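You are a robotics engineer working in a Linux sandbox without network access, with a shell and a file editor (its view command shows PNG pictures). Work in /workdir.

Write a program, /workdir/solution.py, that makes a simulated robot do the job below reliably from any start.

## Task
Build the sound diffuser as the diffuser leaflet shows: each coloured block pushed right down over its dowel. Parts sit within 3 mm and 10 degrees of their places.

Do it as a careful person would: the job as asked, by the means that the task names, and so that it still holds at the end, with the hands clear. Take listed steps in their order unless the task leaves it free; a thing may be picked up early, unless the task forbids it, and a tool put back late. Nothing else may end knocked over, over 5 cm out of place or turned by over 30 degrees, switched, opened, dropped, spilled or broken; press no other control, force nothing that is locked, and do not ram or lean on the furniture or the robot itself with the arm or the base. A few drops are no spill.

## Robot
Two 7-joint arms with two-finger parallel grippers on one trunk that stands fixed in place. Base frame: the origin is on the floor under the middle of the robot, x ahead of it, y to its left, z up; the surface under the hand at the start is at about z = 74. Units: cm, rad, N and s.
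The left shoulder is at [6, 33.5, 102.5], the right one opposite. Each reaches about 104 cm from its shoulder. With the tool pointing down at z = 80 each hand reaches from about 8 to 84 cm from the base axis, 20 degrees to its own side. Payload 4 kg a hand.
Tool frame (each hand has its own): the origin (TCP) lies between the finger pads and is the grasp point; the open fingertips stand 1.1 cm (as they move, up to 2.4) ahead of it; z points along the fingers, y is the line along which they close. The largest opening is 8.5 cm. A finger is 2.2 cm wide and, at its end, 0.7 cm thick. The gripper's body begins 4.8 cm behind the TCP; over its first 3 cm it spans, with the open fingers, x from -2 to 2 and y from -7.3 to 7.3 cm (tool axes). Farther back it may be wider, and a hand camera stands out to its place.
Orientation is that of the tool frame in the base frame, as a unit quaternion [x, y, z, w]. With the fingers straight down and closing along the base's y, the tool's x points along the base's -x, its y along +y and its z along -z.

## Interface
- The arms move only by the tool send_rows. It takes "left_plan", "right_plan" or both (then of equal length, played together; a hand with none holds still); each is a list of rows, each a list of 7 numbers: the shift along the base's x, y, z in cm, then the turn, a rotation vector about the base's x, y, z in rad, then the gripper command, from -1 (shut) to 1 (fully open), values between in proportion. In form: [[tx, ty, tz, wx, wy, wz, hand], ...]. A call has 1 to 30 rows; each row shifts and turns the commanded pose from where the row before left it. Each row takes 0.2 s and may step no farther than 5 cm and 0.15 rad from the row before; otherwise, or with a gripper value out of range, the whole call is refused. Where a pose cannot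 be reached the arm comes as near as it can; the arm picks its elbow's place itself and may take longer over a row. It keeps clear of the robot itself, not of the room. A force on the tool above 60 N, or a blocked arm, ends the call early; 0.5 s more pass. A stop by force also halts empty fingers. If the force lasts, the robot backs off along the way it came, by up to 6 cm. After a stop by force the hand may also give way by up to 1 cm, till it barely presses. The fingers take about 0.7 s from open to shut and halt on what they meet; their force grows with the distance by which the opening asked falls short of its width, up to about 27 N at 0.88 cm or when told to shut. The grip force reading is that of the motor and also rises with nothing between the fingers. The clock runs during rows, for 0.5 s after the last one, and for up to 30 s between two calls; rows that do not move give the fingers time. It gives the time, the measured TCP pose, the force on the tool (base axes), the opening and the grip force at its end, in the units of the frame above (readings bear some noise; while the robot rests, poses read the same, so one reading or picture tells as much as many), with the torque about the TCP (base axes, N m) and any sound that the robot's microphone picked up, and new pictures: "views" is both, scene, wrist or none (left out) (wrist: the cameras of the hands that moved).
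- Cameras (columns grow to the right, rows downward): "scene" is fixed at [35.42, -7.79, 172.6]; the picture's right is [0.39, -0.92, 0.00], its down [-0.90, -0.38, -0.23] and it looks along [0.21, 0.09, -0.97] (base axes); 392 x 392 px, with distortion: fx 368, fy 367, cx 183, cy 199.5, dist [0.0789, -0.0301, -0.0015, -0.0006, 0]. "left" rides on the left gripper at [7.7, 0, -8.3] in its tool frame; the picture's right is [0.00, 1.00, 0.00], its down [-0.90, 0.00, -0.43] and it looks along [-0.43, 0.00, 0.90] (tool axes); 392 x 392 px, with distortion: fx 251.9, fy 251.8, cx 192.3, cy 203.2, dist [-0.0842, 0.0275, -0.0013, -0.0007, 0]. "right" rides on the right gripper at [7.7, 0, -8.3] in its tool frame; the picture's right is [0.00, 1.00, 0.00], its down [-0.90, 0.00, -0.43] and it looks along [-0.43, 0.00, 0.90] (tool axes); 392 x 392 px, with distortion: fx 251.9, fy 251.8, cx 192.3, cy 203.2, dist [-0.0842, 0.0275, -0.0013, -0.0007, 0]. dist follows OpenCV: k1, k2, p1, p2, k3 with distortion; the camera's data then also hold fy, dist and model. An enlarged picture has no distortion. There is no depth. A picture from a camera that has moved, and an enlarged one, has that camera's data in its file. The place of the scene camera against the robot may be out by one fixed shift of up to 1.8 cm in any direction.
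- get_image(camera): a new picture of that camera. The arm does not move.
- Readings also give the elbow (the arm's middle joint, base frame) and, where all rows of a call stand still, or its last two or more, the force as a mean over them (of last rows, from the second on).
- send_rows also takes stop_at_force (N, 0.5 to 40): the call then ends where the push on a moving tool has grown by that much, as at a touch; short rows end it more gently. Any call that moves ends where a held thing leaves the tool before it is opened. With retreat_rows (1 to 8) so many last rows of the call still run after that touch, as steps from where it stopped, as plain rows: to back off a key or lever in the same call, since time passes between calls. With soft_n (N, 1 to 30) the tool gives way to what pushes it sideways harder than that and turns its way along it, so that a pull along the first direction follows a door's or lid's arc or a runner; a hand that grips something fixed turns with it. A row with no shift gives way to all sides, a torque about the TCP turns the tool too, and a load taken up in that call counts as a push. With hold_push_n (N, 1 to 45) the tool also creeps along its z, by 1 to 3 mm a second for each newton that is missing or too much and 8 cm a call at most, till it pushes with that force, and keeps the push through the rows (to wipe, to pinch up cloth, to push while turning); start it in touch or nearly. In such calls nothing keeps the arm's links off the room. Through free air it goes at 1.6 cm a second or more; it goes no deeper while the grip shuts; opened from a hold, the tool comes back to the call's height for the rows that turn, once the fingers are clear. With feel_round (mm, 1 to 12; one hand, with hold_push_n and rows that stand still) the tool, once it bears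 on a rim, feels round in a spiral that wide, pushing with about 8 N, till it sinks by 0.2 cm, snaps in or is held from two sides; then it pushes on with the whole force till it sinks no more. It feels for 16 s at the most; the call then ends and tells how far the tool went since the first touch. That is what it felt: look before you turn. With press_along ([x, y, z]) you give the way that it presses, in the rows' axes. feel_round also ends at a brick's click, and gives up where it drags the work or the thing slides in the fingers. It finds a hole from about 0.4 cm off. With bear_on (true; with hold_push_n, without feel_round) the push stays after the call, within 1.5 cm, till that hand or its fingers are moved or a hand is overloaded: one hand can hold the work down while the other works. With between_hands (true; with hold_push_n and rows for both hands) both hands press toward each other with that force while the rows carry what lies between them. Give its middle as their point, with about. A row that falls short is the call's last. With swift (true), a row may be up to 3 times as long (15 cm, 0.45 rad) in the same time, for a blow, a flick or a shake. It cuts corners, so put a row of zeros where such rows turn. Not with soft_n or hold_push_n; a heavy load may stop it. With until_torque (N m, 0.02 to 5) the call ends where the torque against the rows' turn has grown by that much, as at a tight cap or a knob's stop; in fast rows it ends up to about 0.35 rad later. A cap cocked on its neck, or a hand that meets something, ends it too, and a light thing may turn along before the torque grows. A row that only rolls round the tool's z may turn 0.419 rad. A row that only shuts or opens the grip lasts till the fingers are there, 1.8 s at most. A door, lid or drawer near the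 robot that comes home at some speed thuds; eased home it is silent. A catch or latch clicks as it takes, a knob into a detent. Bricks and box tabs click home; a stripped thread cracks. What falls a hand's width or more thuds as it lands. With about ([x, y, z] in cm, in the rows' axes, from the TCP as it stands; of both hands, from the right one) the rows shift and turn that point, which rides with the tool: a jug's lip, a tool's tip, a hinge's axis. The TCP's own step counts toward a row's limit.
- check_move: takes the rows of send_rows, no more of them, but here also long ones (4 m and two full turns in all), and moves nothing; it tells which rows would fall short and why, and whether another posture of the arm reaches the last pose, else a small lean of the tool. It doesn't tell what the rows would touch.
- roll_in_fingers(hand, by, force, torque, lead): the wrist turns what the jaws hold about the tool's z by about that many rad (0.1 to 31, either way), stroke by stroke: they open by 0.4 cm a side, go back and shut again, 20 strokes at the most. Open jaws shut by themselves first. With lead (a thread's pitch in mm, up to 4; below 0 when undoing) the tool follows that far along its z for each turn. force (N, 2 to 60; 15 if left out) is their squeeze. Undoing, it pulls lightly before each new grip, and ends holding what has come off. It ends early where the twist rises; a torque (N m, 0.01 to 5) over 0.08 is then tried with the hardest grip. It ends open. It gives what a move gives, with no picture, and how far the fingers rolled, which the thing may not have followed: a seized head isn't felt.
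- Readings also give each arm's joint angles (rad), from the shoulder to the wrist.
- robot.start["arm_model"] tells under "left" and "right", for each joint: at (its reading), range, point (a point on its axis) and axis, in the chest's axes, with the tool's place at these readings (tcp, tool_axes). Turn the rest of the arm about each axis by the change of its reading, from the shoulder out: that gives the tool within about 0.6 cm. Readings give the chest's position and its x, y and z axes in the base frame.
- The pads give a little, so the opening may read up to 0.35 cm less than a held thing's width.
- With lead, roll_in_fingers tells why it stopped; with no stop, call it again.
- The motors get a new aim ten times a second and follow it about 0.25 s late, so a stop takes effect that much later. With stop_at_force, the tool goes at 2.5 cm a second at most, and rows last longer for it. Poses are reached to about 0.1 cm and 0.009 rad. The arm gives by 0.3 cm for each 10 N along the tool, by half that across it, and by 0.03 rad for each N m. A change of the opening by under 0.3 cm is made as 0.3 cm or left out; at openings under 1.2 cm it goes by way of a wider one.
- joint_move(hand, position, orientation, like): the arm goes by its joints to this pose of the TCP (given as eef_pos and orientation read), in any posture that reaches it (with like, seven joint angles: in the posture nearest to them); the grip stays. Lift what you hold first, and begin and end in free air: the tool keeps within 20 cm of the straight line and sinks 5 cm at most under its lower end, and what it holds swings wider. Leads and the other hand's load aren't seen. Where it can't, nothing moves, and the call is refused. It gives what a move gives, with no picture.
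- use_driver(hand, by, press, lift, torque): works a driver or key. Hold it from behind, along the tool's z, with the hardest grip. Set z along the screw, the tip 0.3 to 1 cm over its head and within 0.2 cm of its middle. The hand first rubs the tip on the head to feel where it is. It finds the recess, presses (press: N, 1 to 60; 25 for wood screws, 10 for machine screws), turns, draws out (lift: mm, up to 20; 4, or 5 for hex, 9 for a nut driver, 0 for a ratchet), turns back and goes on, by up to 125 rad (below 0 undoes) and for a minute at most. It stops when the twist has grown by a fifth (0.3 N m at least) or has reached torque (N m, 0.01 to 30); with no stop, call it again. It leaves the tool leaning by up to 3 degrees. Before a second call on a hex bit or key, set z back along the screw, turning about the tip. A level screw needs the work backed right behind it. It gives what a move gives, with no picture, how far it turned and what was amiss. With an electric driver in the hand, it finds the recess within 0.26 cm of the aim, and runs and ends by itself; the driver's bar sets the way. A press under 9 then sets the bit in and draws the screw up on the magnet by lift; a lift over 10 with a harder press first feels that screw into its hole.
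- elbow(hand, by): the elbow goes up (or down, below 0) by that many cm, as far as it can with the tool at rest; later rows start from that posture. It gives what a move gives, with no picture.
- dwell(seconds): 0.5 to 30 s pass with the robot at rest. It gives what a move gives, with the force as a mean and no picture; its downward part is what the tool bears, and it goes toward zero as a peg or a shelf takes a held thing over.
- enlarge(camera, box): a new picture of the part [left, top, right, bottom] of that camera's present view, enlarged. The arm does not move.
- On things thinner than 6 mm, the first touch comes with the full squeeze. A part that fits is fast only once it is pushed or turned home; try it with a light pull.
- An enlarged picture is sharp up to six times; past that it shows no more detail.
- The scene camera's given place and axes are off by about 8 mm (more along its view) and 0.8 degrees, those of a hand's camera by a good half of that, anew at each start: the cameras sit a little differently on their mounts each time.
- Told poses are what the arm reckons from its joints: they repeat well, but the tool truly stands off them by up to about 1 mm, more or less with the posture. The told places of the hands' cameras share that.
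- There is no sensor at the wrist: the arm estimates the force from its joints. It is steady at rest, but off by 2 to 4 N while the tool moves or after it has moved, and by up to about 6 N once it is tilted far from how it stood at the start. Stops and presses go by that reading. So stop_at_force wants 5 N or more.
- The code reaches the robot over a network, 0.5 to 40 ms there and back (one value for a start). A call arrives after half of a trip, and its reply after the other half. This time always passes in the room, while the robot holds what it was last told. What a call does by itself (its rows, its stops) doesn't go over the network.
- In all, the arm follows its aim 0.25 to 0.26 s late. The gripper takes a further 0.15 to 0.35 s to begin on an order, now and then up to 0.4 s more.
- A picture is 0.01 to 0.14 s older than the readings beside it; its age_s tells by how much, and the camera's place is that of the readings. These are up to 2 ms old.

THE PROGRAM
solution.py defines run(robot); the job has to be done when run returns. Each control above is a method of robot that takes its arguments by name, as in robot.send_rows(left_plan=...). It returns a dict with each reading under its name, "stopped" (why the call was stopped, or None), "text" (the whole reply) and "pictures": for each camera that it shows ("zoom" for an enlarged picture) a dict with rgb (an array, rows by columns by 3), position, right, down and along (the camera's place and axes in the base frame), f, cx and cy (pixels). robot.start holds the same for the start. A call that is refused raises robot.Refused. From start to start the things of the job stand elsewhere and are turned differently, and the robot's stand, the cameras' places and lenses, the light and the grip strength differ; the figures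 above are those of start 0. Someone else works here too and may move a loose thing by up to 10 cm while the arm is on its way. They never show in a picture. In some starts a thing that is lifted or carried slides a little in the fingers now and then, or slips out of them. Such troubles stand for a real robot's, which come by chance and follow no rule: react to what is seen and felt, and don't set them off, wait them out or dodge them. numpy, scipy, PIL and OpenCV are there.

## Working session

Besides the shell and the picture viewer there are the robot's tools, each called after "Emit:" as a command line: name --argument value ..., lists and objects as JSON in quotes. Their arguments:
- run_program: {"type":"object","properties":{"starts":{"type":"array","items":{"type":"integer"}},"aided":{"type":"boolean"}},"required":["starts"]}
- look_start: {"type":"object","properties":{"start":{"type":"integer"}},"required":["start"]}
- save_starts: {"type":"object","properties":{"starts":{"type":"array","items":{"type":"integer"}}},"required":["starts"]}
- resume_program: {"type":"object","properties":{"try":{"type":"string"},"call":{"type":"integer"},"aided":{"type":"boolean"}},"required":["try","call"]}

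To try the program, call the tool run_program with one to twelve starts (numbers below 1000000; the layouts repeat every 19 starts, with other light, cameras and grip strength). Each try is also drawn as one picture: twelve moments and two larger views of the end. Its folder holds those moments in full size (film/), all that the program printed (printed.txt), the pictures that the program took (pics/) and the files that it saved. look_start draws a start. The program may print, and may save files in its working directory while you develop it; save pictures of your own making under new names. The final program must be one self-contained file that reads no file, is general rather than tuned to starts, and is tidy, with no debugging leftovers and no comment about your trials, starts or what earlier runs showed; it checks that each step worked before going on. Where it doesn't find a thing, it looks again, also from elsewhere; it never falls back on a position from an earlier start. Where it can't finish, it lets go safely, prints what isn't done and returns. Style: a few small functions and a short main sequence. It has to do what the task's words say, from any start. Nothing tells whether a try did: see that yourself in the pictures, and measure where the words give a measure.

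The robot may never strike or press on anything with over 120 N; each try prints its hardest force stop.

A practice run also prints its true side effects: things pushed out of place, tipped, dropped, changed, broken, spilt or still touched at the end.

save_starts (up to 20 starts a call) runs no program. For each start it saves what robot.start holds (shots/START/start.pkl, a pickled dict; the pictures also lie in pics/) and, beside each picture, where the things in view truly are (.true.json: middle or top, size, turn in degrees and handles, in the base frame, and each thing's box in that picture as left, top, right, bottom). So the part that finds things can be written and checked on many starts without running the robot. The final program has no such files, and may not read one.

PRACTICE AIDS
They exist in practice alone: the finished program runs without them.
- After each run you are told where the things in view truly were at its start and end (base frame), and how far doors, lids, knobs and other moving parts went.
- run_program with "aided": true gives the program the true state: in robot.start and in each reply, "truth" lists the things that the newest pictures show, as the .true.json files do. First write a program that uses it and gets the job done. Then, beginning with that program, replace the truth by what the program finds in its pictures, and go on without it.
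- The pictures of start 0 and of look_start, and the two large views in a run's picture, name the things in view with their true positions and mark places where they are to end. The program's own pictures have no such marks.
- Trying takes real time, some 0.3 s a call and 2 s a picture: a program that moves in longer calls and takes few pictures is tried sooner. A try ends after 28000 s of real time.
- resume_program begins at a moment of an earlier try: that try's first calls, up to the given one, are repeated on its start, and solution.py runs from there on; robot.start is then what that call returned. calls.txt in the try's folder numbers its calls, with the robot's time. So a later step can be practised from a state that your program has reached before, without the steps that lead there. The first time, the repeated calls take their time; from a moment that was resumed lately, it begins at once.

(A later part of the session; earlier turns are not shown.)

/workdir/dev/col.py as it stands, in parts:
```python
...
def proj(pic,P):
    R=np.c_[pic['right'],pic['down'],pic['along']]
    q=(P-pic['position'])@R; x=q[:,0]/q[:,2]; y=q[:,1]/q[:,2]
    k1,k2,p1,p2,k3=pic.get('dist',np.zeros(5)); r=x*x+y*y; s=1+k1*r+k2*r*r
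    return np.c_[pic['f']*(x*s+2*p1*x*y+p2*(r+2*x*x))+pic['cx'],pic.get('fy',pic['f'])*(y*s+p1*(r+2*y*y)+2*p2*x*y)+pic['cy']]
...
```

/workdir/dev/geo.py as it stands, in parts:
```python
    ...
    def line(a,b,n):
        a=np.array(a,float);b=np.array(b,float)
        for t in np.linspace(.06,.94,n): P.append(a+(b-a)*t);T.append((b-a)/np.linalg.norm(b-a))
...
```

```bash
cd /workdir && mkdir -p src && cat > src/a_head.py <<'EOF'
"""Build the sound diffuser that the leaflet shows.

The scene camera reads the leaflet's plan and finds the parts. Each hand camera is calibrated
on the backboard and then guides its hand. The blocks go on in the leaflet's order, lowest first.
Units are cm, rad and N; poses are 4 x 4 matrices in the base frame.
"""
import itertools
from collections import namedtuple

import cv2
import numpy as np
from scipy.optimize import least_squares, linear_sum_assignment
from scipy.spatial.transform import Rotation

TABLE = 74.0
SIDE = 4.0                                                         # of a block's square
HEIGHT = {"yellow": 2.5, "red": 5.0, "teal": 7.5, "white": 10.0}   # in the leaflet's order
BOARD = np.array([18.0, 19.4, 1.2])     # its frame: on the top face, y away from FRONT
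STRIP = np.array([14.05, 1.3, 0.0])     # the dark FRONT label
STRIP_Y, GRID_Y, PITCH = -8.82, 0.7, 4.175
DOWEL_RADIUS, DOWEL_HEIGHT = 0.4, 1.4
CELLS = list(itertools.product(range(4), repeat=2))    # (column from the left, row from FRONT)
PLAN_PITCH, PLAN_Z, LEAFLET_LEAN = 2.27, 88.4, np.radians(62)      # the FROM ABOVE drawing
COLOURS = [*HEIGHT, "wood", "dark"]

UP = np.array([0.0, 0.0, 1.0])
RANDOM = np.random.default_rng(0)


class Trouble(Exception):
    """A step did not work; the message says what was seen or felt."""


# ---------------------------------------------------------------- geometry

Box = namedtuple("Box", "pose size")


def frame(position=(0, 0, 0), turn=(0, 0, 0)):
    """Pose(s) from position(s) and rotation vector(s)."""
    position, turn = np.broadcast_arrays(np.asarray(position, float), np.asarray(turn, float))
    pose = np.zeros(position.shape[:-1] + (4, 4))
    pose[..., :3, :3] = Rotation.from_rotvec(turn.reshape(-1, 3).copy()).as_matrix().reshape(pose[..., :3, :3].shape)
    pose[..., :3, 3], pose[..., 3, 3] = position, 1
    return pose


def grid(*axes):
    return np.stack(np.meshgrid(*axes, indexing="ij"), -1).reshape(-1, len(axes))


def level_frames(xs, ys, z, yaws):
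    spots = grid(xs, ys, [z], yaws)
    return frame(spots[:, :3], spots[:, 3:] * UP)


def turned(pose, vectors):
    return vectors @ np.swapaxes(pose[..., :3, :3], -1, -2)


def placed(pose, points):
    return turned(pose, points) + pose[..., None, :3, 3]


def nudged(pose, step, axes=np.eye(3)):
    """The pose shifted by step[:3] and turned about its origin by step[3:], along the given axes."""
    moved = frame(turn=step[..., 3:] @ axes.T) @ pose
    moved[..., :3, 3] = pose[..., :3, 3] + step[..., :3] @ axes.T
    return moved


def raised(pose, by):
    return frame(by * UP) @ pose


def step_between(a, b):
    return np.r_[b[:3, 3] - a[:3, 3], Rotation.from_matrix(b[:3, :3] @ a[:3, :3].T).as_rotvec()]


def distance(a, b):
    return np.linalg.norm(a[..., :3, 3] - b[..., :3, 3], axis=-1)


def span(low, high):
    return Box(frame(np.add(low, high) / 2), np.abs(np.subtract(high, low)))


def carried(pose, boxes):
    return [Box(pose @ box.pose, box.size) for box in boxes]


def corners(box):
    return placed(box.pose, grid(*[(-0.5, 0.5)] * 3) * box.size)


def gap(movers, obstacles):
    """The least room between two sets of boxes, by separating axes; below 0 they overlap."""
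    if not obstacles:
        return np.inf
    a, b = np.array([m.pose for m in movers])[:, None], np.array([o.pose for o in obstacles])[None]
    half_a = np.array([m.size for m in movers])[:, None, None] / 2
    half_b = np.array([o.size for o in obstacles])[None, :, None] / 2
    ua, ub = np.broadcast_arrays(a[..., :3, :3].swapaxes(-1, -2), b[..., :3, :3].swapaxes(-1, -2))
    across = np.cross(ua[..., None, :], ub[..., None, :, :]).reshape(*ua.shape[:2], 9, 3)
    axes = np.concatenate([ua, ub, across], 2)
    length = np.linalg.norm(axes, axis=-1)
    apart = np.abs(axes @ (a - b)[..., :3, 3:])[..., 0]
    apart -= (np.abs(axes @ a[..., :3, :3]) * half_a + np.abs(axes @ b[..., :3, :3]) * half_b).sum(-1)
    return np.where(length > 0.05, apart / np.maximum(length, 0.05), -np.inf).max(-1).min()


def first_hit(eye, rays, boxes):
    """How many ray lengths from the eye each ray first meets a box."""
    nearest = np.full(rays.shape[:-1], np.inf)
    for box in boxes:
        start = (eye - box.pose[:3, 3]) @ box.pose[:3, :3]
        slope = 1 / (rays @ box.pose[:3, :3] + 1e-12)
        a, b = (-box.size / 2 - start) * slope, (box.size / 2 - start) * slope
        enter, leave = np.minimum(a, b).max(-1), np.maximum(a, b).min(-1)
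        nearest = np.where((enter < leave) & (enter > 0), np.minimum(nearest, enter), nearest)
    return nearest

EOF
cat > src/b_vision.py <<'EOF'

# ---------------------------------------------------------------- pictures

def log_colours(rgb):
    """log(R/G), log(B/G) and log(G) of each pixel."""
    logs = np.log(cv2.blur(rgb.astype(np.float32), (3, 3)) + 2)
    return np.dstack([logs[..., 0] - logs[..., 1], logs[..., 2] - logs[..., 1], logs[..., 1]])


def table_tint(rgb):
    """The colour that the grey table has in this camera."""
    logs = log_colours(rgb)
    return np.median(logs[(logs[..., 2] > 4) & (np.abs(logs[..., :2]) < 0.3).all(2)], 0)


def colour_maps(rgb, tint):
    """For each of COLOURS, how well each pixel suits it (0 to 1)."""
    red, blue, light = np.moveaxis(log_colours(rgb) - tint, 2, 0)

    def within(value, low, high, soft):
        return np.clip(np.minimum(value - low, high - value) / soft + 0.5, 0, 1)

    return np.float32([
        within(red, 0.1, 0.48, 0.1) * within(blue, -9, -0.55, 0.2),
        within(red, 0.6, 9, 0.2) * within(blue, -0.6, 9, 0.1),
        within(red, -9, -0.4, 0.2) * within(blue, -0.3, 9, 0.1),
        np.maximum(within(red - blue, 0.07, 9, 0.08), within(light, 0.3, 9, 0.1))
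        * within(red, -0.05, 0.24, 0.08) * within(blue, -0.33, 0.08, 0.1) * within(light, -1.6, 9, 0.2),
        within(red, 0.1, 0.42, 0.06) * within(blue, -0.65, -0.15, 0.08) * within(light, -1.3, 9, 0.2),
        within(red, -0.15, 0.3, 0.1) * within(blue, -0.4, 0.2, 0.1) * within(light, -9, -0.4, 0.2)])


def edge_maps(rgb, bins=8):
    """For each direction, each pixel's distance from the nearest edge that runs that way."""
    smooth = cv2.GaussianBlur(rgb, (0, 0), 0.9)
    gain = 1000 / (cv2.blur(smooth.mean(2), (5, 5))[..., None] + 40)
    du, dv = (cv2.Sobel(smooth, cv2.CV_32F, *order, scale=1 / 8) * gain for order in ((1, 0), (0, 1)))
    edges = cv2.Canny(du.astype(np.int16), dv.astype(np.int16), 10, 18, L2gradient=True) > 0
    way = (np.arctan2(2 * (du * dv).sum(2), (du * du - dv * dv).sum(2)) + np.pi) / (2 * np.pi) * bins
    return np.array([cv2.distanceTransform(np.uint8(~edges | (np.abs((way - k + bins / 2) % bins - bins / 2) > 1)),
                                           cv2.DIST_L2, 3) for k in range(bins)])


class View:
    """An undistorted picture with its camera's pose."""

    def __init__(self, picture, tint, mount=np.eye(4)):
        self.focal = np.array([picture["f"], picture.get("fy", picture["f"])])
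        self.middle = np.array([picture["cx"], picture["cy"]])
        self.size = np.array(picture["rgb"].shape[1::-1])
        lens = np.array([[self.focal[0], 0, self.middle[0]], [0, self.focal[1], self.middle[1]], [0, 0, 1]])
        warp = cv2.initUndistortRectifyMap(lens, np.array(picture.get("dist", [0] * 5), float), None, lens,
                                           tuple(self.size.tolist()), cv2.CV_32F)
        self.rgb = cv2.remap(np.float32(picture["rgb"]), *warp, cv2.INTER_CUBIC, borderMode=cv2.BORDER_REPLICATE).clip(0, 255)
        self.colours, self.edges = colour_maps(self.rgb, tint), edge_maps(self.rgb)
        axes = Rotation.from_matrix(np.c_[picture["right"], picture["down"], picture["along"]])
        self.pose = frame(picture["position"], axes.as_rotvec()) @ mount
        self.eye = self.pose[:3, 3]
        self.depth = np.full(self.size[::-1], np.inf)

    def project(self, points):
        local = (points - self.eye) @ self.pose[:3, :3]
        depth = np.maximum(local[..., 2], 0.1)
        return local[..., :2] / depth[..., None] * self.focal + self.middle, depth

    def rays(self, pixels):
        flat = (pixels - self.middle) / self.focal
        return turned(self.pose, np.concatenate([flat, np.ones_like(flat[..., :1])], -1))

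    def hidden_by(self, boxes):
        """The same view, in which whatever lies behind these boxes counts as unseen."""
        other = copy.copy(self)
        coarse = self.size // 3
        pixels = (grid(np.arange(coarse[1]), np.arange(coarse[0]))[:, ::-1] + 0.5) * self.size / coarse - 0.5
        depth = np.float32(first_hit(self.eye, self.rays(pixels), boxes)).reshape(coarse[::-1])
        depth = cv2.resize(depth, tuple(self.size.tolist()), interpolation=cv2.INTER_NEAREST)
        other.depth = np.minimum(self.depth, cv2.erode(depth, np.ones((5, 5))))
        return other

    def locate(self, points):
        """Row, column and depth of each point, and whether the picture shows it."""
        pixels, depth = self.project(points)
        inside = np.clip(pixels, 2, self.size - 3)
        column, row = np.moveaxis(np.rint(inside).astype(int), -1, 0)
        return row, column, depth, (inside == pixels).all(-1) & (depth < self.depth[row, column] + 0.3)

    def colours_at(self, points):
        row, column, _, shown = self.locate(points)
        return self.colours[:, row, column] * shown

    def frame_round(self, points):
        """The square part of the picture that holds these points, for enlarging."""
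        pixels = self.project(points)[0]
        half = min(max(np.ptp(pixels, axis=0).max() * 0.55, 33), self.size.min() / 2)
        middle = np.clip((pixels.min(0) + pixels.max(0)) / 2, half, self.size - half)
        return [int(value) for value in (*(middle - half), *(middle + half))]


# ---------------------------------------------------------------- matching shapes to pictures

# Points on a thing's edges, with the edge's direction and the normals of its two faces,
# and spots on its faces, with their normal and their index in COLOURS.
Shape = namedtuple("Shape", "points ways faces spots normals colours")
Match = namedtuple("Match", "pose score seen")


def joined(shapes):
    return Shape(*(np.concatenate(field) for field in zip(*shapes)))


def box_shape(box, colour, spacing):
    points, ways, faces, spots, normals = [], [], [], [], []
    half, unit = box.size / 2, np.eye(3)
    for i, j, k in ((0, 1, 2), (1, 2, 0), (2, 0, 1)):
        count = int(np.ceil(box.size[i] / spacing))
        for a, b in itertools.product((-1, 1), repeat=2):
            for along in (np.arange(count) * 2 + 1 - count) / max(count, 1):
                points.append((along * unit[i] + a * unit[j] + b * unit[k]) * half)
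                ways.append(unit[i])
                faces.append([a * unit[j], b * unit[k]])
            for side in (-1, 1) if half[j] * half[k] else ():
                spots.append((side * unit[i] + 0.55 * (a * unit[j] + b * unit[k])) * half)
                normals.append(side * unit[i])
    points, ways, faces, spots, normals = map(np.array, (points, ways, faces, spots, normals))
    return Shape(placed(box.pose, points), turned(box.pose, ways), turned(box.pose, faces),
                 placed(box.pose, spots), turned(box.pose, normals), np.full(len(spots), COLOURS.index(colour)))


def score_poses(view, shape, poses, slack):
    """For each pose: how well the picture bears it out (0 to 1) and what share of its outline is in view.

    Edges may be off by slack (cm), and by a pixel in any case.
    """
    scores, shares = [], []
    for batch in np.array_split(poses, 1 + len(poses) * len(shape.points) // 150000):
        back = np.linalg.inv(batch)
        eye = placed(back, view.eye[None])
        facing = (np.einsum("nfk,pnk->pnf", shape.faces, eye - shape.points) > 0).any(2)
        points = placed(batch, shape.points)
        row, column, depth, shown = view.locate(points)
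        way = view.project(points + 0.05 * turned(batch, shape.ways))[0] - view.project(points)[0]
        bins = np.rint(np.arctan2(way[..., 1], way[..., 0]) / np.pi * len(view.edges)).astype(int) % len(view.edges)
        off = view.edges[bins, row, column] / (1.2 + slack * view.focal[0] / depth)
        weight = (facing & shown) * (np.linalg.norm(way, axis=-1) * depth / (0.05 * view.focal[0])).clip(0, 1)
        share = (facing & shown).sum(1) / np.maximum(facing.sum(1), 1)
        outline = (np.exp(-0.5 * off ** 2) * weight).sum(1) / (weight.sum(1) + 1)

        sight = eye - shape.spots
        row, column, _, shown = view.locate(placed(batch, shape.spots))
        weight = shown * ((shape.normals * sight).sum(2) / np.linalg.norm(sight, axis=2)).clip(0, 1)
        colour = (view.colours[shape.colours, row, column] * weight).sum(1) / (weight.sum(1) + 0.01)
        scores.append(outline * (0.2 + 0.8 * colour))
        shares.append(share)
    return np.concatenate(scores), np.concatenate(shares)


def search(view, shape, seeds, spread, count=1, axes=np.eye(3), slack=0.6):
    """The best poses near the seeds, at least 2 cm apart; spread is how far off a seed may be."""
    def merit(poses, slack):
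        score, seen = score_poses(view, shape, poses, slack)
        return score * np.minimum(1, seen + 0.4)

    merits, best = merit(seeds, slack), []
    while len(best) < count and merits.max() > 0.15:
        best.append(seeds[merits.argmax()])
        merits[distance(seeds, best[-1]) < 2] = 0
    best = np.array(best or [seeds[0]])
    for scale in (1, 0.7, 0.4, 0.25, 0.12):
        steps = RANDOM.normal(size=(len(best), 100, 6)) * spread * scale
        steps[:, 0] = 0
        trials = nudged(best[:, None], steps, axes)
        merits = merit(trials.reshape(-1, 4, 4), slack * scale * 0.6).reshape(len(best), -1)
        best = trials[np.arange(len(best)), merits.argmax(1)]
    return best


def nearest_edges(view, pixels, across, reach):
    """How far each pixel is from the best edge across it, and that edge's weight."""
    offsets = np.arange(-reach - 1, reach + 1.01, 0.5)
    along = across[:, ::-1] * [1, -1]
    lines = np.float32(pixels[:, None] + offsets[:, None] * across[:, None])
    profile = sum(cv2.remap(view.rgb, lines + np.float32(side * along[:, None]), None, cv2.INTER_CUBIC)
                  for side in (-1, 0, 1)) / 3
    slope = np.linalg.norm(profile[:, 2:] - profile[:, :-2], axis=2) / (profile.mean((1, 2))[:, None] + 40)
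    peaks = (slope[:, 1:-1] >= slope[:, :-2]) & (slope[:, 1:-1] > slope[:, 2:])
    merit = peaks * np.sqrt(slope[:, 1:-1]) * np.exp(-(offsets[2:-2] / reach) ** 2)
    index = merit.argmax(1)
    before, peak, after = (slope[np.arange(len(index)), index + k] for k in range(3))
    offset = offsets[index + 2] + 0.25 * (before - after) / np.minimum(before - 2 * peak + after, -1e-6)
    return offset.clip(-reach, reach), peaks.any(1) * (peak / 0.05 - 0.3).clip(0, 1)


def refine(view, shape, start, leeway, axes=np.eye(3), reach=3):
    """Fit a pose to the picture's edges to a fraction of a pixel, staying about within leeway of start."""
    step = np.zeros(6)
    for width in (reach, reach, 2.5, 2, 1.5, 1.5):
        pose = nudged(start, step, axes)
        points = placed(pose, shape.points)
        facing = ((turned(pose, shape.faces) * (view.eye - points)[:, None]).sum(2) > 0).any(1)
        use = facing & view.locate(points)[3]
        if use.sum() < 6:
            break
        pixels = view.project(points[use])[0]
        way = view.project(points[use] + 0.05 * turned(pose, shape.ways[use]))[0] - pixels
        across = way[:, ::-1] * [1, -1] / np.linalg.norm(way, axis=1, keepdims=True)
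        offset, weight = nearest_edges(view, pixels, across, width)
        moved = placed(nudged(start, step + 1e-4 * np.eye(6), axes), shape.points[use])
        slopes = ((view.project(moved)[0] - pixels) * across).sum(2).T / 1e-4
        change = np.zeros(6)
        for _ in range(4):
            trust = weight / (1 + ((offset - slopes @ change) / (0.3 * width)) ** 2) ** 2
            change = np.linalg.solve(slopes.T * trust @ slopes + np.diag(leeway ** -2.0),
                                     slopes.T * trust @ offset - step / leeway ** 2)
        step += change
    pose = nudged(start, step, axes)
    score, seen = score_poses(view, shape, pose[None], 0.03)
    return Match(pose, score[0], seen[0])

EOF
sed -i 's/^import itertools/import copy\nimport itertools/' src/a_head.py
cat > src/c_things.py <<'EOF'

# ---------------------------------------------------------------- the things on the table

SLIDING = np.array([0.5, 0.5, 0, 0, 0, 0.1])                   # how far off a seed on the table may be
RESTING = np.array([1, 1, 0.03, 0.002, 0.002, 0.3])            # leeway of a thing on a level face
LOOSE = np.array([1, 1, 1, 0.3, 0.3, 0.3])


def block_size(colour):
    return np.array([SIDE, SIDE, HEIGHT[colour]])


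ROUGH = {colour: box_shape(Box(np.eye(4), block_size(colour)), colour, 1.4) for colour in HEIGHT}
FINE = {colour: box_shape(Box(np.eye(4), block_size(colour)), colour, 0.4) for colour in HEIGHT}


def cell_frame(cell, height=0.0):
    return frame([(cell[0] - 1.5) * PITCH, (cell[1] - 1.5) * PITCH + GRID_Y, height])


def dowel_shape(cell, eye):
    """The outline that a dowel has from the eye, all in the board's frame."""
    foot = cell_frame(cell)[:3, 3]
    towards = np.arctan2(*(eye - foot)[1::-1])
    angles = towards + np.array([-1.57, -1.57, 1.57, 1.57, -0.6, 0, 0.6, 2.54, 3.14, 3.74])
    outward = np.c_[np.cos(angles), np.sin(angles), 0 * angles]
    points = foot + outward * DOWEL_RADIUS + np.outer([0.3, 0.6, 0.3, 0.6, 0, 0, 0, 1, 1, 1], UP) * DOWEL_HEIGHT
    points[7:] -= 0.08 * outward[7:]
    ways = np.r_[[UP] * 4, np.cross(UP, outward[4:])]
    return Shape(points, ways, np.tile(UP, (10, 2, 1)), np.zeros((0, 3)), np.zeros((0, 3)), np.zeros(0, int))


class Board:
    """The backboard with the blocks that sit on it."""
    PLATE = Box(frame(-BOARD[2] / 2 * UP), BOARD)

    def __init__(self):
        self.pose = None
        self.seated = {}        # cell: (colour, pose in the board's frame)

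    def blocks(self):
        return [Box(pose, block_size(colour)) for colour, pose in self.seated.values()]

    def boxes(self, without=None):
        dowels = [Box(cell_frame(cell, DOWEL_HEIGHT / 2), np.array([2 * DOWEL_RADIUS] * 2 + [DOWEL_HEIGHT]))
                  for cell in CELLS if cell not in self.seated and cell != without]
        return carried(self.pose, [self.PLATE, *self.blocks(), *dowels])

    def shape(self, view, pose, spacing):
        """What the view shows of the board if it lies about at this pose."""
        eye = placed(np.linalg.inv(pose), view.eye[None])[0]
        plate = box_shape(self.PLATE, "wood", spacing)
        parts = [plate._replace(spots=plate.spots * [1.6, 1.2, 1], normals=plate.normals * UP),
                 box_shape(Box(frame([0, STRIP_Y, 0]), STRIP), "dark", spacing)]
        parts += [box_shape(Box(seat, block_size(colour)), colour, spacing * 1.5) for colour, seat in self.seated.values()]
        parts += [dowel_shape(cell, eye) for cell in CELLS if cell not in self.seated and spacing < 1]
        shape = joined(parts)
        edge, spot = (first_hit(eye, points - eye, self.blocks()) > 0.995 for points in (shape.points, shape.spots))
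        edge &= shape.points[:, 2] > -0.01
        return Shape(*(field[edge] for field in shape[:3]), *(field[spot] for field in shape[3:]))

    def match_near(self, view, guess, off=1.0, leeway=RESTING):
        """Fit the board to a view, from a pose that is good to about off (cm)."""
        spread = np.array([0.5, 0.5, 0, 0, 0, 0.03]) * off
        seeds = nudged(guess, np.r_[np.zeros((1, 6)), RANDOM.normal(size=(300, 6))] * spread)
        rough = search(view, self.shape(view, guess, 0.99), seeds, spread / 2, slack=0.3 * off)[0]
        return refine(view, self.shape(view, rough, 0.4), rough, leeway)

    def match_anywhere(self, view):
        """Find the board in a view, whichever way it is turned."""
        top = TABLE + BOARD[2]
        middles = level_frames(np.arange(30, 85, 1.5), np.arange(-40, 40, 1.5), top, [0])
        probes = np.c_[grid(*[np.linspace(-7, 7, 7)] * 2), np.zeros(49)]
        woody = view.colours_at(placed(middles, probes))[COLOURS.index("wood")].mean(1)
        middles = middles[np.argsort(-woody)[:100]] if self.pose is None else \
            middles[distance(middles, self.pose) < 13]
        matches = []
        for quarter in range(4):
            yaws = np.radians(90 * quarter + np.arange(-42, 45, 6))
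            seeds = (middles[:, None] @ frame(turn=np.outer(yaws, UP))).reshape(-1, 4, 4)
            shape = self.shape(view, middles[len(middles) // 2] @ frame(turn=yaws[7] * UP), 2.5)
            rough = search(view, shape, seeds, SLIDING * [1, 1, 0, 0, 0, 0.4], slack=0.8)[0]
            matches.append(self.match_near(view, rough))
        return max(matches, key=lambda match: match.score * min(1, match.seen + 0.4))


def resting_blocks(view, colour, lying=False):
    """Matches for the blocks of a colour that stand (or lie) on the table."""
    height = TABLE + (SIDE if lying else HEIGHT[colour]) / 2
    middles = level_frames(np.arange(18, 92, 1.1), np.arange(-55, 55, 1.1), height, [0])
    probes = np.r_[np.eye(3), -np.eye(3)] * 0.9
    middles = middles[view.colours_at(placed(middles, probes))[COLOURS.index(colour)].mean(1) > 0.45]
    if not len(middles):
        return []
    turns = frame(turn=np.outer(np.radians(np.arange(0, 180 if lying else 90, 15)), UP))
    if lying:
        turns = turns @ frame(turn=[0, np.pi / 2, 0])
    poses = search(view, ROUGH[colour], (middles[:, None] @ turns).reshape(-1, 4, 4), SLIDING, count=8)
    return [refine(view, FINE[colour], pose, RESTING) for pose in poses]


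def plan_spots():
    """Spots in the leaflet's drawing: nine in each cell, and some on the FRONT label."""
    cells = (np.array(CELLS)[:, None] - 1.5 + grid(*[(-0.3, 0, 0.3)] * 2)).reshape(-1, 2)
    label = grid(np.linspace(-1.5, 1.5, 7), [(STRIP_Y - GRID_Y) / PITCH])
    return np.pad(np.r_[cells, label] * PLAN_PITCH, ((0, 0), (0, 1)))


def read_plan(view, near=None):
    """The pose of the leaflet's FROM ABOVE drawing, its colour for each cell, and how sure that is."""
    lean = frame(turn=-np.pi / 2 * UP) @ frame(turn=[LEAFLET_LEAN, 0, 0])
    spots = plan_spots()

    def read(poses):
        found = view.colours_at(placed(poses, spots))
        cells = found[:4, :, :144].reshape(4, len(poses), 16, 9).mean(3)
        fours = np.sort(cells, 2)[..., -4:].mean((0, 2))
        return cells, fours + 0.1 * found[COLOURS.index("dark"), :, 144:].mean(1)

    if near is None:
        poses = level_frames(np.arange(60, 110, 0.8), np.arange(-45, 35, 0.8), PLAN_Z, [0]) @ lean
        poses = poses[view.colours_at(placed(poses, spots[4:144:9]))[:3].max(2).min(0) > 0.5]
        poses = np.concatenate([nudged(poses, np.r_[np.zeros(5), yaw]) for yaw in np.radians(np.arange(-24, 25, 8))])
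        if not len(poses):
            return None, {}, 0.0
        near = poses[read(poses)[1].argmax()]
    for scale in (1, 0.6, 0.3, 0.2):
        steps = RANDOM.normal(size=(300, 6)) * SLIDING * scale
        near = nudged(near, steps[np.argsort(-read(nudged(near, steps))[1])[:8]].mean(0))
    cells = read(near[None])[0][:, 0]
    plan = {cell: COLOURS[index] for cell, index in zip(CELLS, cells.argmax(0))}
    even = all(list(plan.values()).count(colour) == 4 for colour in HEIGHT)
    return near, plan, even * np.diff(np.sort(cells, 0)[-2:], axis=0).min()


def stand_boxes(drawing):
    """The leaflet and its stand, from the pose of its drawing."""
    level = drawing @ frame(turn=[-LEAFLET_LEAN, 0, 0])
    return carried(drawing, [span([-34.5, -7.5, -3], [9.5, 24.5, 0.2])]) + \
        carried(level, [span([-35.5, -4.4, TABLE - PLAN_Z], [10.5, 16, -6.5])])

EOF
cat > dev/t1.py <<'EOF'
import sys,time,json,pickle
exec(''.join(open(f'/workdir/src/{n}.py').read() for n in('a_head','b_vision','c_things')))
np.set_printoptions(suppress=True,precision=2,linewidth=200)
def yaw(p): return np.degrees(np.arctan2(p[1,0],p[0,0]))
for s in map(int,sys.argv[1:]):
    d=pickle.load(open(f'/workdir/shots/{s}/start.pkl','rb'))
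    th={}
    for c in ['scene','left','right']:
        for t in json.load(open(f'/workdir/shots/{s}/pics/000_{c}.true.json'))['things']: th[(t['name'],tuple(t['centre']))]=t
    th=list(th.values())
    pic=d['pictures']['scene']; t0=time.time(); v=View(pic,table_tint(pic['rgb']))
    t1=time.time(); dr,plan,sure=read_plan(v); t2=time.time()
    print(s,'plan',dr[:3,3],round(yaw(dr)),round(sure,2),'/'.join(''.join(plan[(i,j)][0] for i in range(4)) for j in (3,2,1,0)))
    b=Board(); m=b.match_anywhere(v); b.pose=m.pose; t3=time.time()
    tb=[t for t in th if 'board' in t['name']][0]; sh=m.pose[:2,3]-tb['centre'][:2]
    print('  board',sh,round((yaw(m.pose)-tb['yaw']+180)%360-180,1),round(m.score,2),round(m.seen,2))
    v=v.hidden_by(stand_boxes(dr))
    for col in HEIGHT:
        out=[]
        for m in sorted(resting_blocks(v,col),key=lambda m:-m.score):
            e=[np.linalg.norm(m.pose[:2,3]-sh-t['centre'][:2]) for t in th if col in t['name']]
            if m.score>.25: out.append(f'{m.score:.2f}/{m.seen:.1f}/e{min(e):.1f}')
        print('  ',col,*out)
    print('  times',np.diff([t0,t1,t2,t3,time.time()]))
EOF
python3 dev/t1.py 0 1 2 3 4 5
```

```text
0 plan [ 85.84 -13.79  88.4 ] -90 0.78 ytwr/wryt/tyrw/rwty
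  board [-0.66 -0.18] 1.0 0.8 1.0
   yellow 0.85/1.0/e0.5 0.82/1.0/e0.5 0.82/1.0/e0.5 0.81/1.0/e0.7 0.81/1.0/e0.7 0.81/1.0/e0.7 0.78/1.0/e0.6 0.29/1.0/e2.5
   red 0.79/1.0/e0.4 0.79/1.0/e0.4 0.78/1.0/e0.4 0.76/1.0/e0.4 0.76/1.0/e0.7 0.76/1.0/e0.7
   teal 0.89/1.0/e0.2 0.89/1.0/e0.2 0.80/1.0/e0.3 0.80/1.0/e0.3 0.80/1.0/e0.3 0.63/1.0/e0.4 0.59/1.0/e0.6 0.40/1.0/e2.2
   white 0.86/1.0/e0.3 0.83/1.0/e0.2 0.80/1.0/e0.6 0.78/1.0/e10.6 0.53/1.0/e13.0 0.50/0.6/e58.4 0.49/0.7/e57.8 0.33/0.8/e58.3
  times [0.06 0.05 0.48 0.51]
1 plan [ 86.44 -18.48  88.4 ] -90 0.72 ytwr/wryt/tyrw/rwty
  board [-0.37  0.32] -0.1 0.74 1.0
   yellow 0.80/1.0/e0.3 0.80/1.0/e0.3 0.80/1.0/e0.2 0.78/1.0/e0.2 0.78/1.0/e0.3 0.78/1.0/e0.3 0.73/1.0/e0.4 0.73/1.0/e0.4
   red 0.87/1.0/e0.3 0.87/1.0/e0.3 0.80/1.0/e0.3 0.80/1.0/e0.3 0.80/1.0/e0.3 0.78/1.0/e0.2 0.78/1.0/e0.2 0.37/1.0/e2.3
   teal 0.87/1.0/e0.4 0.87/1.0/e0.4 0.85/1.0/e0.4 0.85/1.0/e0.4 0.82/1.0/e0.6 0.54/1.0/e0.6 0.45/1.0/e1.6 0.43/1.0/e1.9
   white 0.84/1.0/e0.4 0.81/1.0/e0.4 0.64/1.0/e22.1 0.64/0.8/e66.8 0.60/1.0/e62.6 0.59/1.0/e55.6 0.56/1.0/e63.7 0.54/1.0/e65.3
  times [0.04 0.05 0.46 0.48]
2 plan [ 85.76 -12.4   88.4 ] -90 0.63 ytwr/wryt/tyrw/rwty
  board [-0.76  1.38] 0.1 0.89 1.0
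   yellow 0.78/1.0/e0.3 0.74/1.0/e0.4 0.74/1.0/e0.4 0.74/1.0/e0.4 0.73/1.0/e0.2 0.73/1.0/e0.2 0.66/1.0/e0.4 0.56/1.0/e0.5
   red 0.86/1.0/e0.3 0.86/1.0/e0.3 0.81/1.0/e0.3 0.81/1.0/e0.3 0.78/1.0/e0.4 0.78/1.0/e0.4 0.76/1.0/e0.2 0.76/1.0/e0.2
   teal 0.87/1.0/e0.4 0.87/1.0/e0.4 0.87/1.0/e0.4 0.81/1.0/e0.2 0.81/1.0/e0.2 0.80/1.0/e0.2 0.80/1.0/e0.2 0.77/1.0/e0.4
   white 0.86/1.0/e0.4 0.80/1.0/e0.3 0.74/1.0/e0.4 0.60/1.0/e56.4 0.59/0.8/e56.1 0.57/1.0/e56.8 0.55/1.0/e57.9 0.55/1.0/e56.2
  times [0.04 0.04 0.46 0.46]
3 plan [ 92.15 -25.34  88.4 ] -91 0.59 ytwr/wryt/tyrw/rwty
  board [ 0.9  -1.13] -1.5 0.67 1.0
   yellow 0.78/1.0/e0.6 0.78/1.0/e0.5 0.78/1.0/e0.5 0.77/1.0/e0.9 0.77/1.0/e0.9 0.77/1.0/e0.9 0.75/1.0/e0.6 0.75/1.0/e0.6
   red 0.78/1.0/e0.5 0.78/1.0/e0.6 0.77/1.0/e0.6 0.77/1.0/e0.5 0.76/1.0/e0.4 0.76/1.0/e0.4 0.75/1.0/e0.7 0.74/1.0/e0.7
   teal 0.85/1.0/e0.3 0.83/1.0/e0.4 0.83/1.0/e0.4 0.79/1.0/e0.4 0.77/1.0/e0.8 0.76/1.0/e0.8 0.76/1.0/e0.4 0.74/1.0/e0.4
   white 0.84/1.0/e0.3 0.83/1.0/e0.5 0.80/1.0/e0.5 0.68/1.0/e7.8 0.58/1.0/e61.5 0.55/0.7/e63.4 0.51/1.0/e60.9 0.51/1.0/e61.0
  times [0.04 0.04 0.47 0.44]
4 plan [ 86.24 -11.87  88.4 ] -89 0.65 ytwr/wryt/tyrw/rwty
  board [0.06 1.81] 0.5 0.87 1.0
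   yellow 0.86/1.0/e0.2 0.85/1.0/e0.2 0.81/1.0/e0.1 0.81/1.0/e0.1 0.81/1.0/e0.1 0.78/1.0/e0.1 0.78/1.0/e0.1
   red 0.85/1.0/e0.1 0.85/1.0/e0.1 0.79/1.0/e0.1 0.79/1.0/e0.1 0.77/1.0/e0.1 0.49/1.0/e0.1 0.36/1.0/e0.7 0.35/1.0/e1.4
   teal 0.86/1.0/e0.2 0.77/1.0/e0.1 0.77/1.0/e0.1 0.76/1.0/e0.2 0.76/1.0/e0.1 0.56/1.0/e1.3 0.41/1.0/e2.3 0.35/1.0/e2.6
   white 0.82/1.0/e0.1 0.82/1.0/e8.4 0.78/1.0/e0.1 0.75/1.0/e0.1 0.41/1.0/e23.2 0.39/1.0/e25.4 0.39/1.0/e18.5 0.33/1.0/e38.4
  times [0.04 0.04 0.47 0.48]
5 plan [ 84.7  -15.31  88.4 ] -93 0.59 ytwr/wryt/tyrw/rwty
  board [ 1.6  -1.52] 1.0 0.58 1.0
   yellow 0.85/1.0/e3.4 0.85/1.0/e3.4 0.77/1.0/e3.5 0.77/1.0/e3.5 0.77/1.0/e3.7 0.77/1.0/e3.7 0.73/1.0/e3.9 0.46/0.4/e38.0
   red 0.87/1.0/e3.0 0.87/1.0/e3.0 0.81/1.0/e3.5 0.81/1.0/e3.0 0.75/1.0/e3.6 0.75/1.0/e3.6 0.46/1.0/e4.9 0.27/1.0/e2.9
   teal 0.82/1.0/e2.9 0.82/1.0/e2.9 0.82/1.0/e2.9 0.82/1.0/e3.3 0.82/1.0/e3.3 0.81/1.0/e2.7 0.81/1.0/e2.7 0.45/1.0/e3.5
   white 0.81/1.0/e3.2 0.79/1.0/e2.9 0.74/1.0/e9.8 0.72/1.0/e2.7 0.68/1.0/e62.1 0.68/1.0/e63.3 0.66/1.0/e60.3 0.63/1.0/e61.0
  times [0.04 0.05 0.47 0.46]
```

```bash
cd /workdir && cat > dev/lib.py <<'EOF'
import sys,time,json,pickle,glob,os
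exec(''.join(open(f).read() for f in sorted(glob.glob('/workdir/src/[a-z]_*.py'))))
np.set_printoptions(suppress=True,precision=2,linewidth=200)
def yaw(p): return np.degrees(np.arctan2(p[1,0],p[0,0]))
def maps(v):
    pal=np.array([[255,220,0],[255,0,0],[0,200,200],[255,255,255],[160,90,30],[60,0,120]],float)
    c=np.einsum('khw,kc->hwc',v.colours,pal).clip(0,255)
    e=np.dstack([(v.edges.min(0)==0)*255.]*3)
    return np.hstack([v.rgb,c,e]).astype(np.uint8)
def draw(im,v,shape,pose,col=(0,255,0),k=2):
    P=placed(pose,shape.points); f=((turned(pose,shape.faces)*(v.eye-P)[:,None]).sum(2)>0).any(1)&v.locate(P)[3]
    for u in v.project(P[f])[0]: cv2.circle(im,tuple(np.round((u+.5)*k-.5).astype(int).tolist()),1,col,-1)
def big(v,k=2): return cv2.resize(v.rgb.astype(np.uint8),None,fx=k,fy=k,interpolation=cv2.INTER_CUBIC)
def show(im,f='/tmp/a.png'): cv2.imwrite(f,im[...,::-1])
EOF
python3 - <<'EOF'
exec(open('/workdir/dev/lib.py').read())
d=pickle.load(open('shots/5/start.pkl','rb')); l=pickle.load(open('runs/005_start0/log.pkl','rb')); d0=pickle.load(open('shots/0/start.pkl','rb'))
ims=[maps(View(d['pictures'][c],table_tint(d['pictures'][c]['rgb']))) for c in('scene','left')]
t=table_tint(d0['pictures']['right']['rgb'])
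ims+=[maps(View(l[i][3],t)) for i in(0,2)]
show(np.vstack(ims))
EOF
```

```text
(no output)
```

View /tmp/a.png

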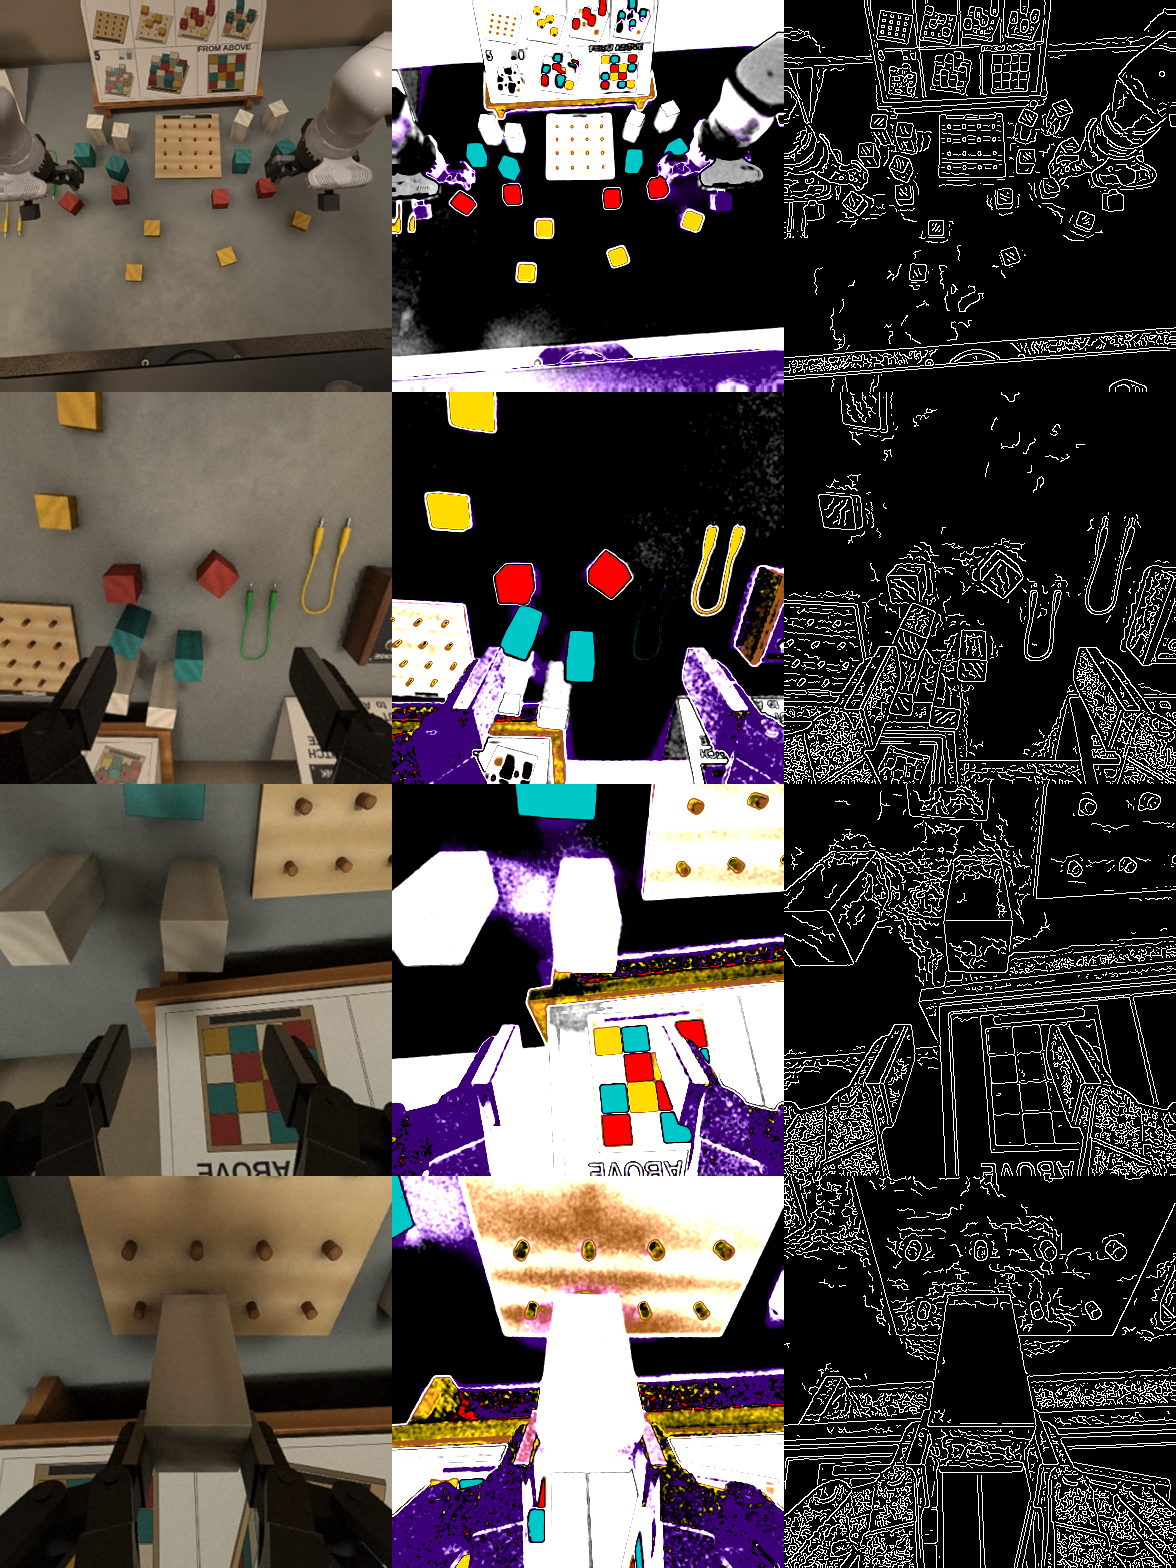

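```bash
cd /workdir && python3 - <<'EOF'
s=open('src/b_vision.py').read()
s=s.replace('''        np.maximum(within(red - blue, 0.07, 9, 0.08), within(light, 0.3, 9, 0.1))
        * within(red, -0.05, 0.24, 0.08) * within(blue, -0.33, 0.08, 0.1) * within(light, -1.6, 9, 0.2),
        within(red, 0.1, 0.42, 0.06) * within(blue, -0.65, -0.15, 0.08) * within(light, -1.3, 9, 0.2),
''','''        np.maximum(within(red - blue, 0.07, 9, 0.08), within(light, 0.3, 9, 0.1))
        * within(warmth, 0, 0.36, 0.1) * within(red, -0.05, 9, 0.08) * within(light, -1.5, 9, 0.2),
        within(warmth, 0.33, 9, 0.1) * within(red, 0.08, 0.42, 0.06) * within(blue, -0.65, 0, 0.1) * within(light, -1.3, 9, 0.2),
''')
s=s.replace('''- tint, 2, 0)
''','''- tint, 2, 0)
    warmth = red - blue + 0.18 * light      # shade is warmer than light
''')
s=s.replace("gain = 1000 / (cv2.blur(smooth.mean(2), (5, 5))[..., None] + 40)","gain = 1000 / (cv2.blur(smooth.mean(2), (5, 5))[..., None] + 80)")
s=s.replace("10, 18, L2gradient","15, 22, L2gradient")
s=s.replace('''# Points on a thing's edges, with the edge's direction and the normals of its two faces,
# and spots on its faces, with their normal and their index in COLOURS.
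Shape = namedtuple("Shape", "points ways faces spots normals colours")''','''# Points on a thing's edges, with the edge's direction, the normals of its two faces and its index
# in COLOURS; then spots on its faces, with their normal and their index in COLOURS.
Shape = namedtuple("Shape", "points ways faces rims spots normals colours")''')
s=s.replace('''    return Shape(placed(box.pose, points), turned(box.pose, ways), turned(box.pose, faces),
                 placed(box.pose, spots), turned(box.pose, normals), np.full(len(spots), COLOURS.index(colour)))''','''    index = COLOURS.index(colour)
    return Shape(placed(box.pose, points), turned(box.pose, ways), turned(box.pose, faces), np.full(len(points), index),
                 placed(box.pose, spots), turned(box.pose, normals), np.full(len(spots), index))''')
a=s.index('    scores, shares = [], []'); b=s.index('        sight = eye - shape.spots')
s=s[:a]+'''    scores, shares = [], []
    for batch in np.array_split(poses, 1 + len(poses) * len(shape.points) // 150000):
        eye = placed(np.linalg.inv(batch), view.eye[None])
        facing = np.einsum("nfk,pnk->pnf", shape.faces, eye - shape.points) > 0
        points = placed(batch, shape.points)
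        row, column, depth, shown = view.locate(points)
        shown &= facing.any(2)
        way = view.project(points + 0.05 * turned(batch, shape.ways))[0] - view.project(points)[0]
        bins = np.rint(np.arctan2(way[..., 1], way[..., 0]) / np.pi * len(view.edges)).astype(int) % len(view.edges)
        found = np.exp(-0.5 * (view.edges[bins, row, column] / (1.5 + slack * view.focal[0] / depth)) ** 2)
        margin = (slack + 3 * depth / view.focal[0])[..., None]
        row, column, _, _ = view.locate(points + margin * turned(batch, shape.faces.sum(1)))
        found *= np.where(facing.all(2), 1, 1 - 0.6 * view.colours[shape.rims, row, column])
        weight = shown * (np.linalg.norm(way, axis=-1) * depth / (0.05 * view.focal[0])).clip(0, 1)
        weight *= np.where(facing.all(2), 0.5, 1)
        outline = (found * weight).sum(1) / (weight.sum(1) + 0.5)
        shares.append(shown.sum(1) / np.maximum(facing.any(2).sum(1), 1))

'''+s[b:]
s=s.replace("        shares.append(share)\n","")
s=s.replace("at least 2 cm apart","at least 3 cm apart").replace("best[-1]) < 2]","best[-1]) < 3]")
open('src/b_vision.py','w').write(s)
s=open('src/c_things.py').read()
s=s.replace("np.tile(UP, (10, 2, 1)), np.zeros((0, 3))","np.tile(UP, (10, 2, 1)), np.zeros(10, int), np.zeros((0, 3))")
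s=s.replace("shape[:3]), *(field[spot] for field in shape[3:])","shape[:4]), *(field[spot] for field in shape[4:])")
open('src/c_things.py','w').write(s)
s=open('dev/t1.py').read()
s=s.replace("m.score>.25","m.score>.3")
s=s.replace("        print('  ',col,*out)","        line.append(col[0]+': '+' '.join(out))").replace("    for col in HEIGHT:","    line=[]\n    for col in HEIGHT:").replace("    print('  times',np.diff([t0,t1,t2,t3,time.time()]))","    print('  ',*line)")
s=s.replace("out.append(f'{m.score:.2f}/{m.seen:.1f}/e{min(e):.1f}')","out.append(f'{m.score*100:.0f}'+(f'(e{min(e):.0f})' if min(e)>1 else ''))")
s=s.replace("print(s,'plan',dr[:3,3],round(yaw(dr)),round(sure,2),'/'.join(''.join(plan[(i,j)][0] for i in range(4)) for j in (3,2,1,0)))","print(s,'plan',dr[:3,3],round(yaw(dr)),round(sure,2),'/'.join(''.join(plan[(i,j)][0] for i in range(4)) for j in (3,2,1,0)),end='')")
open('dev/t1.py','w').write(s)
EOF
python3 dev/t1.py $(seq 0 18)
```

```text
0 plan [ 85.83 -13.79  88.4 ] -89 0.78 ytwr/wryt/tyrw/rwty  board [-0.66 -0.18] 1.0 0.85 1.0
   y: 88 85 85 82 r: 85 85 82 81 80 75 36(e1) t: 92 92 85 85 65 65 w: 89 87 81(e11) 78 43(e22) 31(e26) 30(e58)
1 plan [ 86.44 -18.47  88.4 ] -90 0.72 ytwr/wryt/tyrw/rwty  board [-0.37  0.32] -0.1 0.78 1.0
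   y: 83 82 82 76 r: 91 91 85 85 85 t: 92 92 92 90 87 87 65 60 w: 88 84 78(e13) 78 59(e60) 56(e62) 56(e59) 53(e63)
2 plan [ 85.76 -12.4   88.4 ] -90 0.56 ytwr/wryt/tyrw/rwty  board [-0.76  1.38] 0.1 0.92 1.0
   y: 81 78 77 74 58 r: 88 85 85 83 80 61 t: 90 86 86 86 86 82 82 52 w: 89 82 74 60(e23) 58(e56) 52(e56) 45(e58) 37(e26)
3 plan [ 92.14 -25.3   88.4 ] -91 0.59 ytwr/wryt/tyrw/rwty  board [ 0.9  -1.13] -1.5 0.71 1.0
   y: 81 81 80 80 79 r: 83 81 81 81 81 t: 89 88 87 83 83 81 43 33(e1) w: 87 87 78 77 67(e8) 36(e6) 32(e36)
4 plan [ 86.26 -11.88  88.4 ] -89 0.65 ytwr/wryt/tyrw/rwty  board [0.06 1.81] 0.5 0.9 1.0
   y: 91 87 85 82 r: 88 83 83 82 59 39(e1) 37 t: 89 84 82 82 77 72 61 37(e4) w: 85(e8) 84 79 78 37(e20) 36(e25) 36(e38) 30(e31)
5 plan [ 84.69 -15.32  88.4 ] -93 0.59 ytwr/wryt/tyrw/rwty  board [ 1.6  -1.52] 1.0 0.59 1.0
   y: 87(e3) 82(e4) 80(e4) 77(e4) r: 91(e3) 91(e3) 86(e3) 85(e3) 85(e3) 81(e4) 80(e4) t: 88(e3) 88(e3) 87(e3) 87(e3) 87(e3) 87(e3) 51(e4) w: 83(e3) 79(e3) 78(e10) 58(e3) 55(e59) 54(e60) 52(e61) 48(e62)
6 plan [ 85.51 -13.8   88.4 ] -91 0.78 ytwr/wryt/tyrw/rwty  board [-0.3  -0.28] -0.7 0.67 1.0
   y: 83 81 72 r: 77 t: 79 78 78 78 44 w: 87 83 81 62(e17) 46(e31) 42(e34) 36(e31) 36(e19)
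7 plan [ 86.29 -12.97  88.4 ] -89 0.71 ytwr/wryt/tyrw/rwty  board [-0.13  0.33] 1.1 0.92 1.0
   y: 84 82 80 80 r: 86 82 82 82 81 81 t: 89 87 87 87 85 85 40(e2) 33(e3) w: 83 80 73 69(e21) 37(e40) 37(e3)
8 plan [ 90.96 -14.09  88.4 ] -89 0.68 ytwr/wryt/tyrw/rwty  board [-1.   -0.63] 0.3 0.77 1.0
   y: 82 82 81 80 r: 92 92 84 78 70 70 70 t: 87 87 86 85 85 32 w: 85 82 79 76(e22) 66(e55) 55(e53) 43(e50) 37(e52)
9 plan [87.28 -3.41 88.4 ] -91 0.59 ytwr/wryt/tyrw/rwty  board [0.82 0.99] -0.9 0.75 1.0
   y: 82 81 r: 86 85 81 t: 88 88 85 85 85 69 40 34(e2) w: 83 82 82(e26) 77 42(e23) 41(e36) 39(e36) 38(e38)
10 plan [ 84.98 -12.63  88.4 ] -90 0.63 ytwr/wryt/tyrw/rwty  board [-1.37  1.05] 0.0 0.72 1.0
   y: 90 79 76 48 r: 84 83 82 82 80 79 t: 91 91 87 85 84 35 30(e2) w: 82 80 76 75(e18) 39(e37) 33(e22) 31(e32)
11 plan [ 85.83 -17.16  88.4 ] -90 0.58 ytwr/wryt/tyrw/rwty  board [-0.22  1.5 ] -0.3 0.86 1.0
   y: 78 78 69 49 r: 89 81 81 77 76 t: 90 90 87 87 85 40(e2) 38(e2) w: 82 81 80 51(e24) 39(e32) 33(e30)
12 plan [ 86.36 -25.17  88.4 ] -91 0.68 ytwr/wryt/tyrw/rwty  board [ 0.2  -1.32] -0.5 0.89 1.0
   y: 96 88 77 51 r: 85 84 83 79 72 72 t: 88 88 88 87 85 85 85 85 w: 78 78 71 67(e15) 43(e40) 40(e26) 36(e42) 31(e36)
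13 plan [ 85.51 -13.63  88.4 ] -90 0.54 ytwr/wryt/tyrw/rwty  board [-0.54 -0.13] -0.2 0.68 1.0
   y: 85 73 71 36 r: 79 75 75 68 68 32(e2) t: 84 84 84 84 84 84 78 37(e3) w: 85 81(e12) 79 65 55(e59) 54(e58) 51(e59) 45(e57)
14 plan [ 90.31 -17.25  88.4 ] -91 0.44 ytwr/wryt/tyrw/rwty  board [-0.19  1.3 ] -0.7 0.64 1.0
   y: 83 33 r: 81 77 77 65 65 t: 89 88 88 83 83 82 32 w: 88 75(e13) 74 63 45(e23) 42(e57) 30(e49)
15 plan [91.55 -7.51 88.4 ] -90 0.49 ytwr/wryt/tyrw/rwty  board [0.69 1.19] -0.4 0.81 1.0
   y: 76 75 74 31 r: 81 80 79 79 57 57 t: 90 90 90 83 80 80 75 75 w: 78(e13) 77 75 63 50(e35) 34(e55) 32(e29)
16 plan [ 87.7  -12.75  88.4 ] -90 0.45 ytwr/wryt/tyrw/rwty  board [1.31 0.66] -0.4 0.8 1.0
   y: 85 81 78 75 r: 83 82 78 78 78 39 t: 90 87 87 86 84 84 45(e1) 40(e2) w: 82 80 80 70(e11) 54(e24) 41(e62) 40(e33)
17 plan [ 88.24 -13.46  88.4 ] -91 0.82 ytwr/wryt/tyrw/rwty  board [1.91 0.64] -1.2 0.88 1.0
   y: 90 82 81 78 r: 86 86 83 83 68 68 t: 89 88 88 87 87 86 46 43(e1) w: 82(e11) 76 71 68 55(e63) 46(e61) 43(e60) 34(e31)
18 plan [ 86.43 -14.03  88.4 ] -90 0.55 ytwr/wryt/tyrw/rwty  board [ 0.02 -0.26] -0.3 0.73 1.0
   y: 88 85 78 78 r: 83 76 76 75 t: 88 88 88 78 72 34(e2) 33(e3) w: 82(e13) 76 74 71 52(e55) 47 42(e19) 38(e17)
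```

```bash
cd /workdir && python3 - <<'EOF'
exec(open('/workdir/dev/lib.py').read())
ims=[]
for s in (5,14):
    d=pickle.load(open(f'shots/{s}/start.pkl','rb')); pic=d['pictures']['scene']; v=View(pic,table_tint(pic['rgb']))
    b=Board(); m=b.match_anywhere(v); im=big(v,4); draw(im,v,b.shape(v,m.pose,.4),m.pose,k=4)
    for c in HEIGHT:
        for q in resting_blocks(v,c):
            if q.score>.6: draw(im,v,FINE[c],q.pose,(0,0,255),k=4)
    ims.append(im[300:1100,200:1300])
show(np.vstack(ims))
EOF
```

```text
(no output)
```

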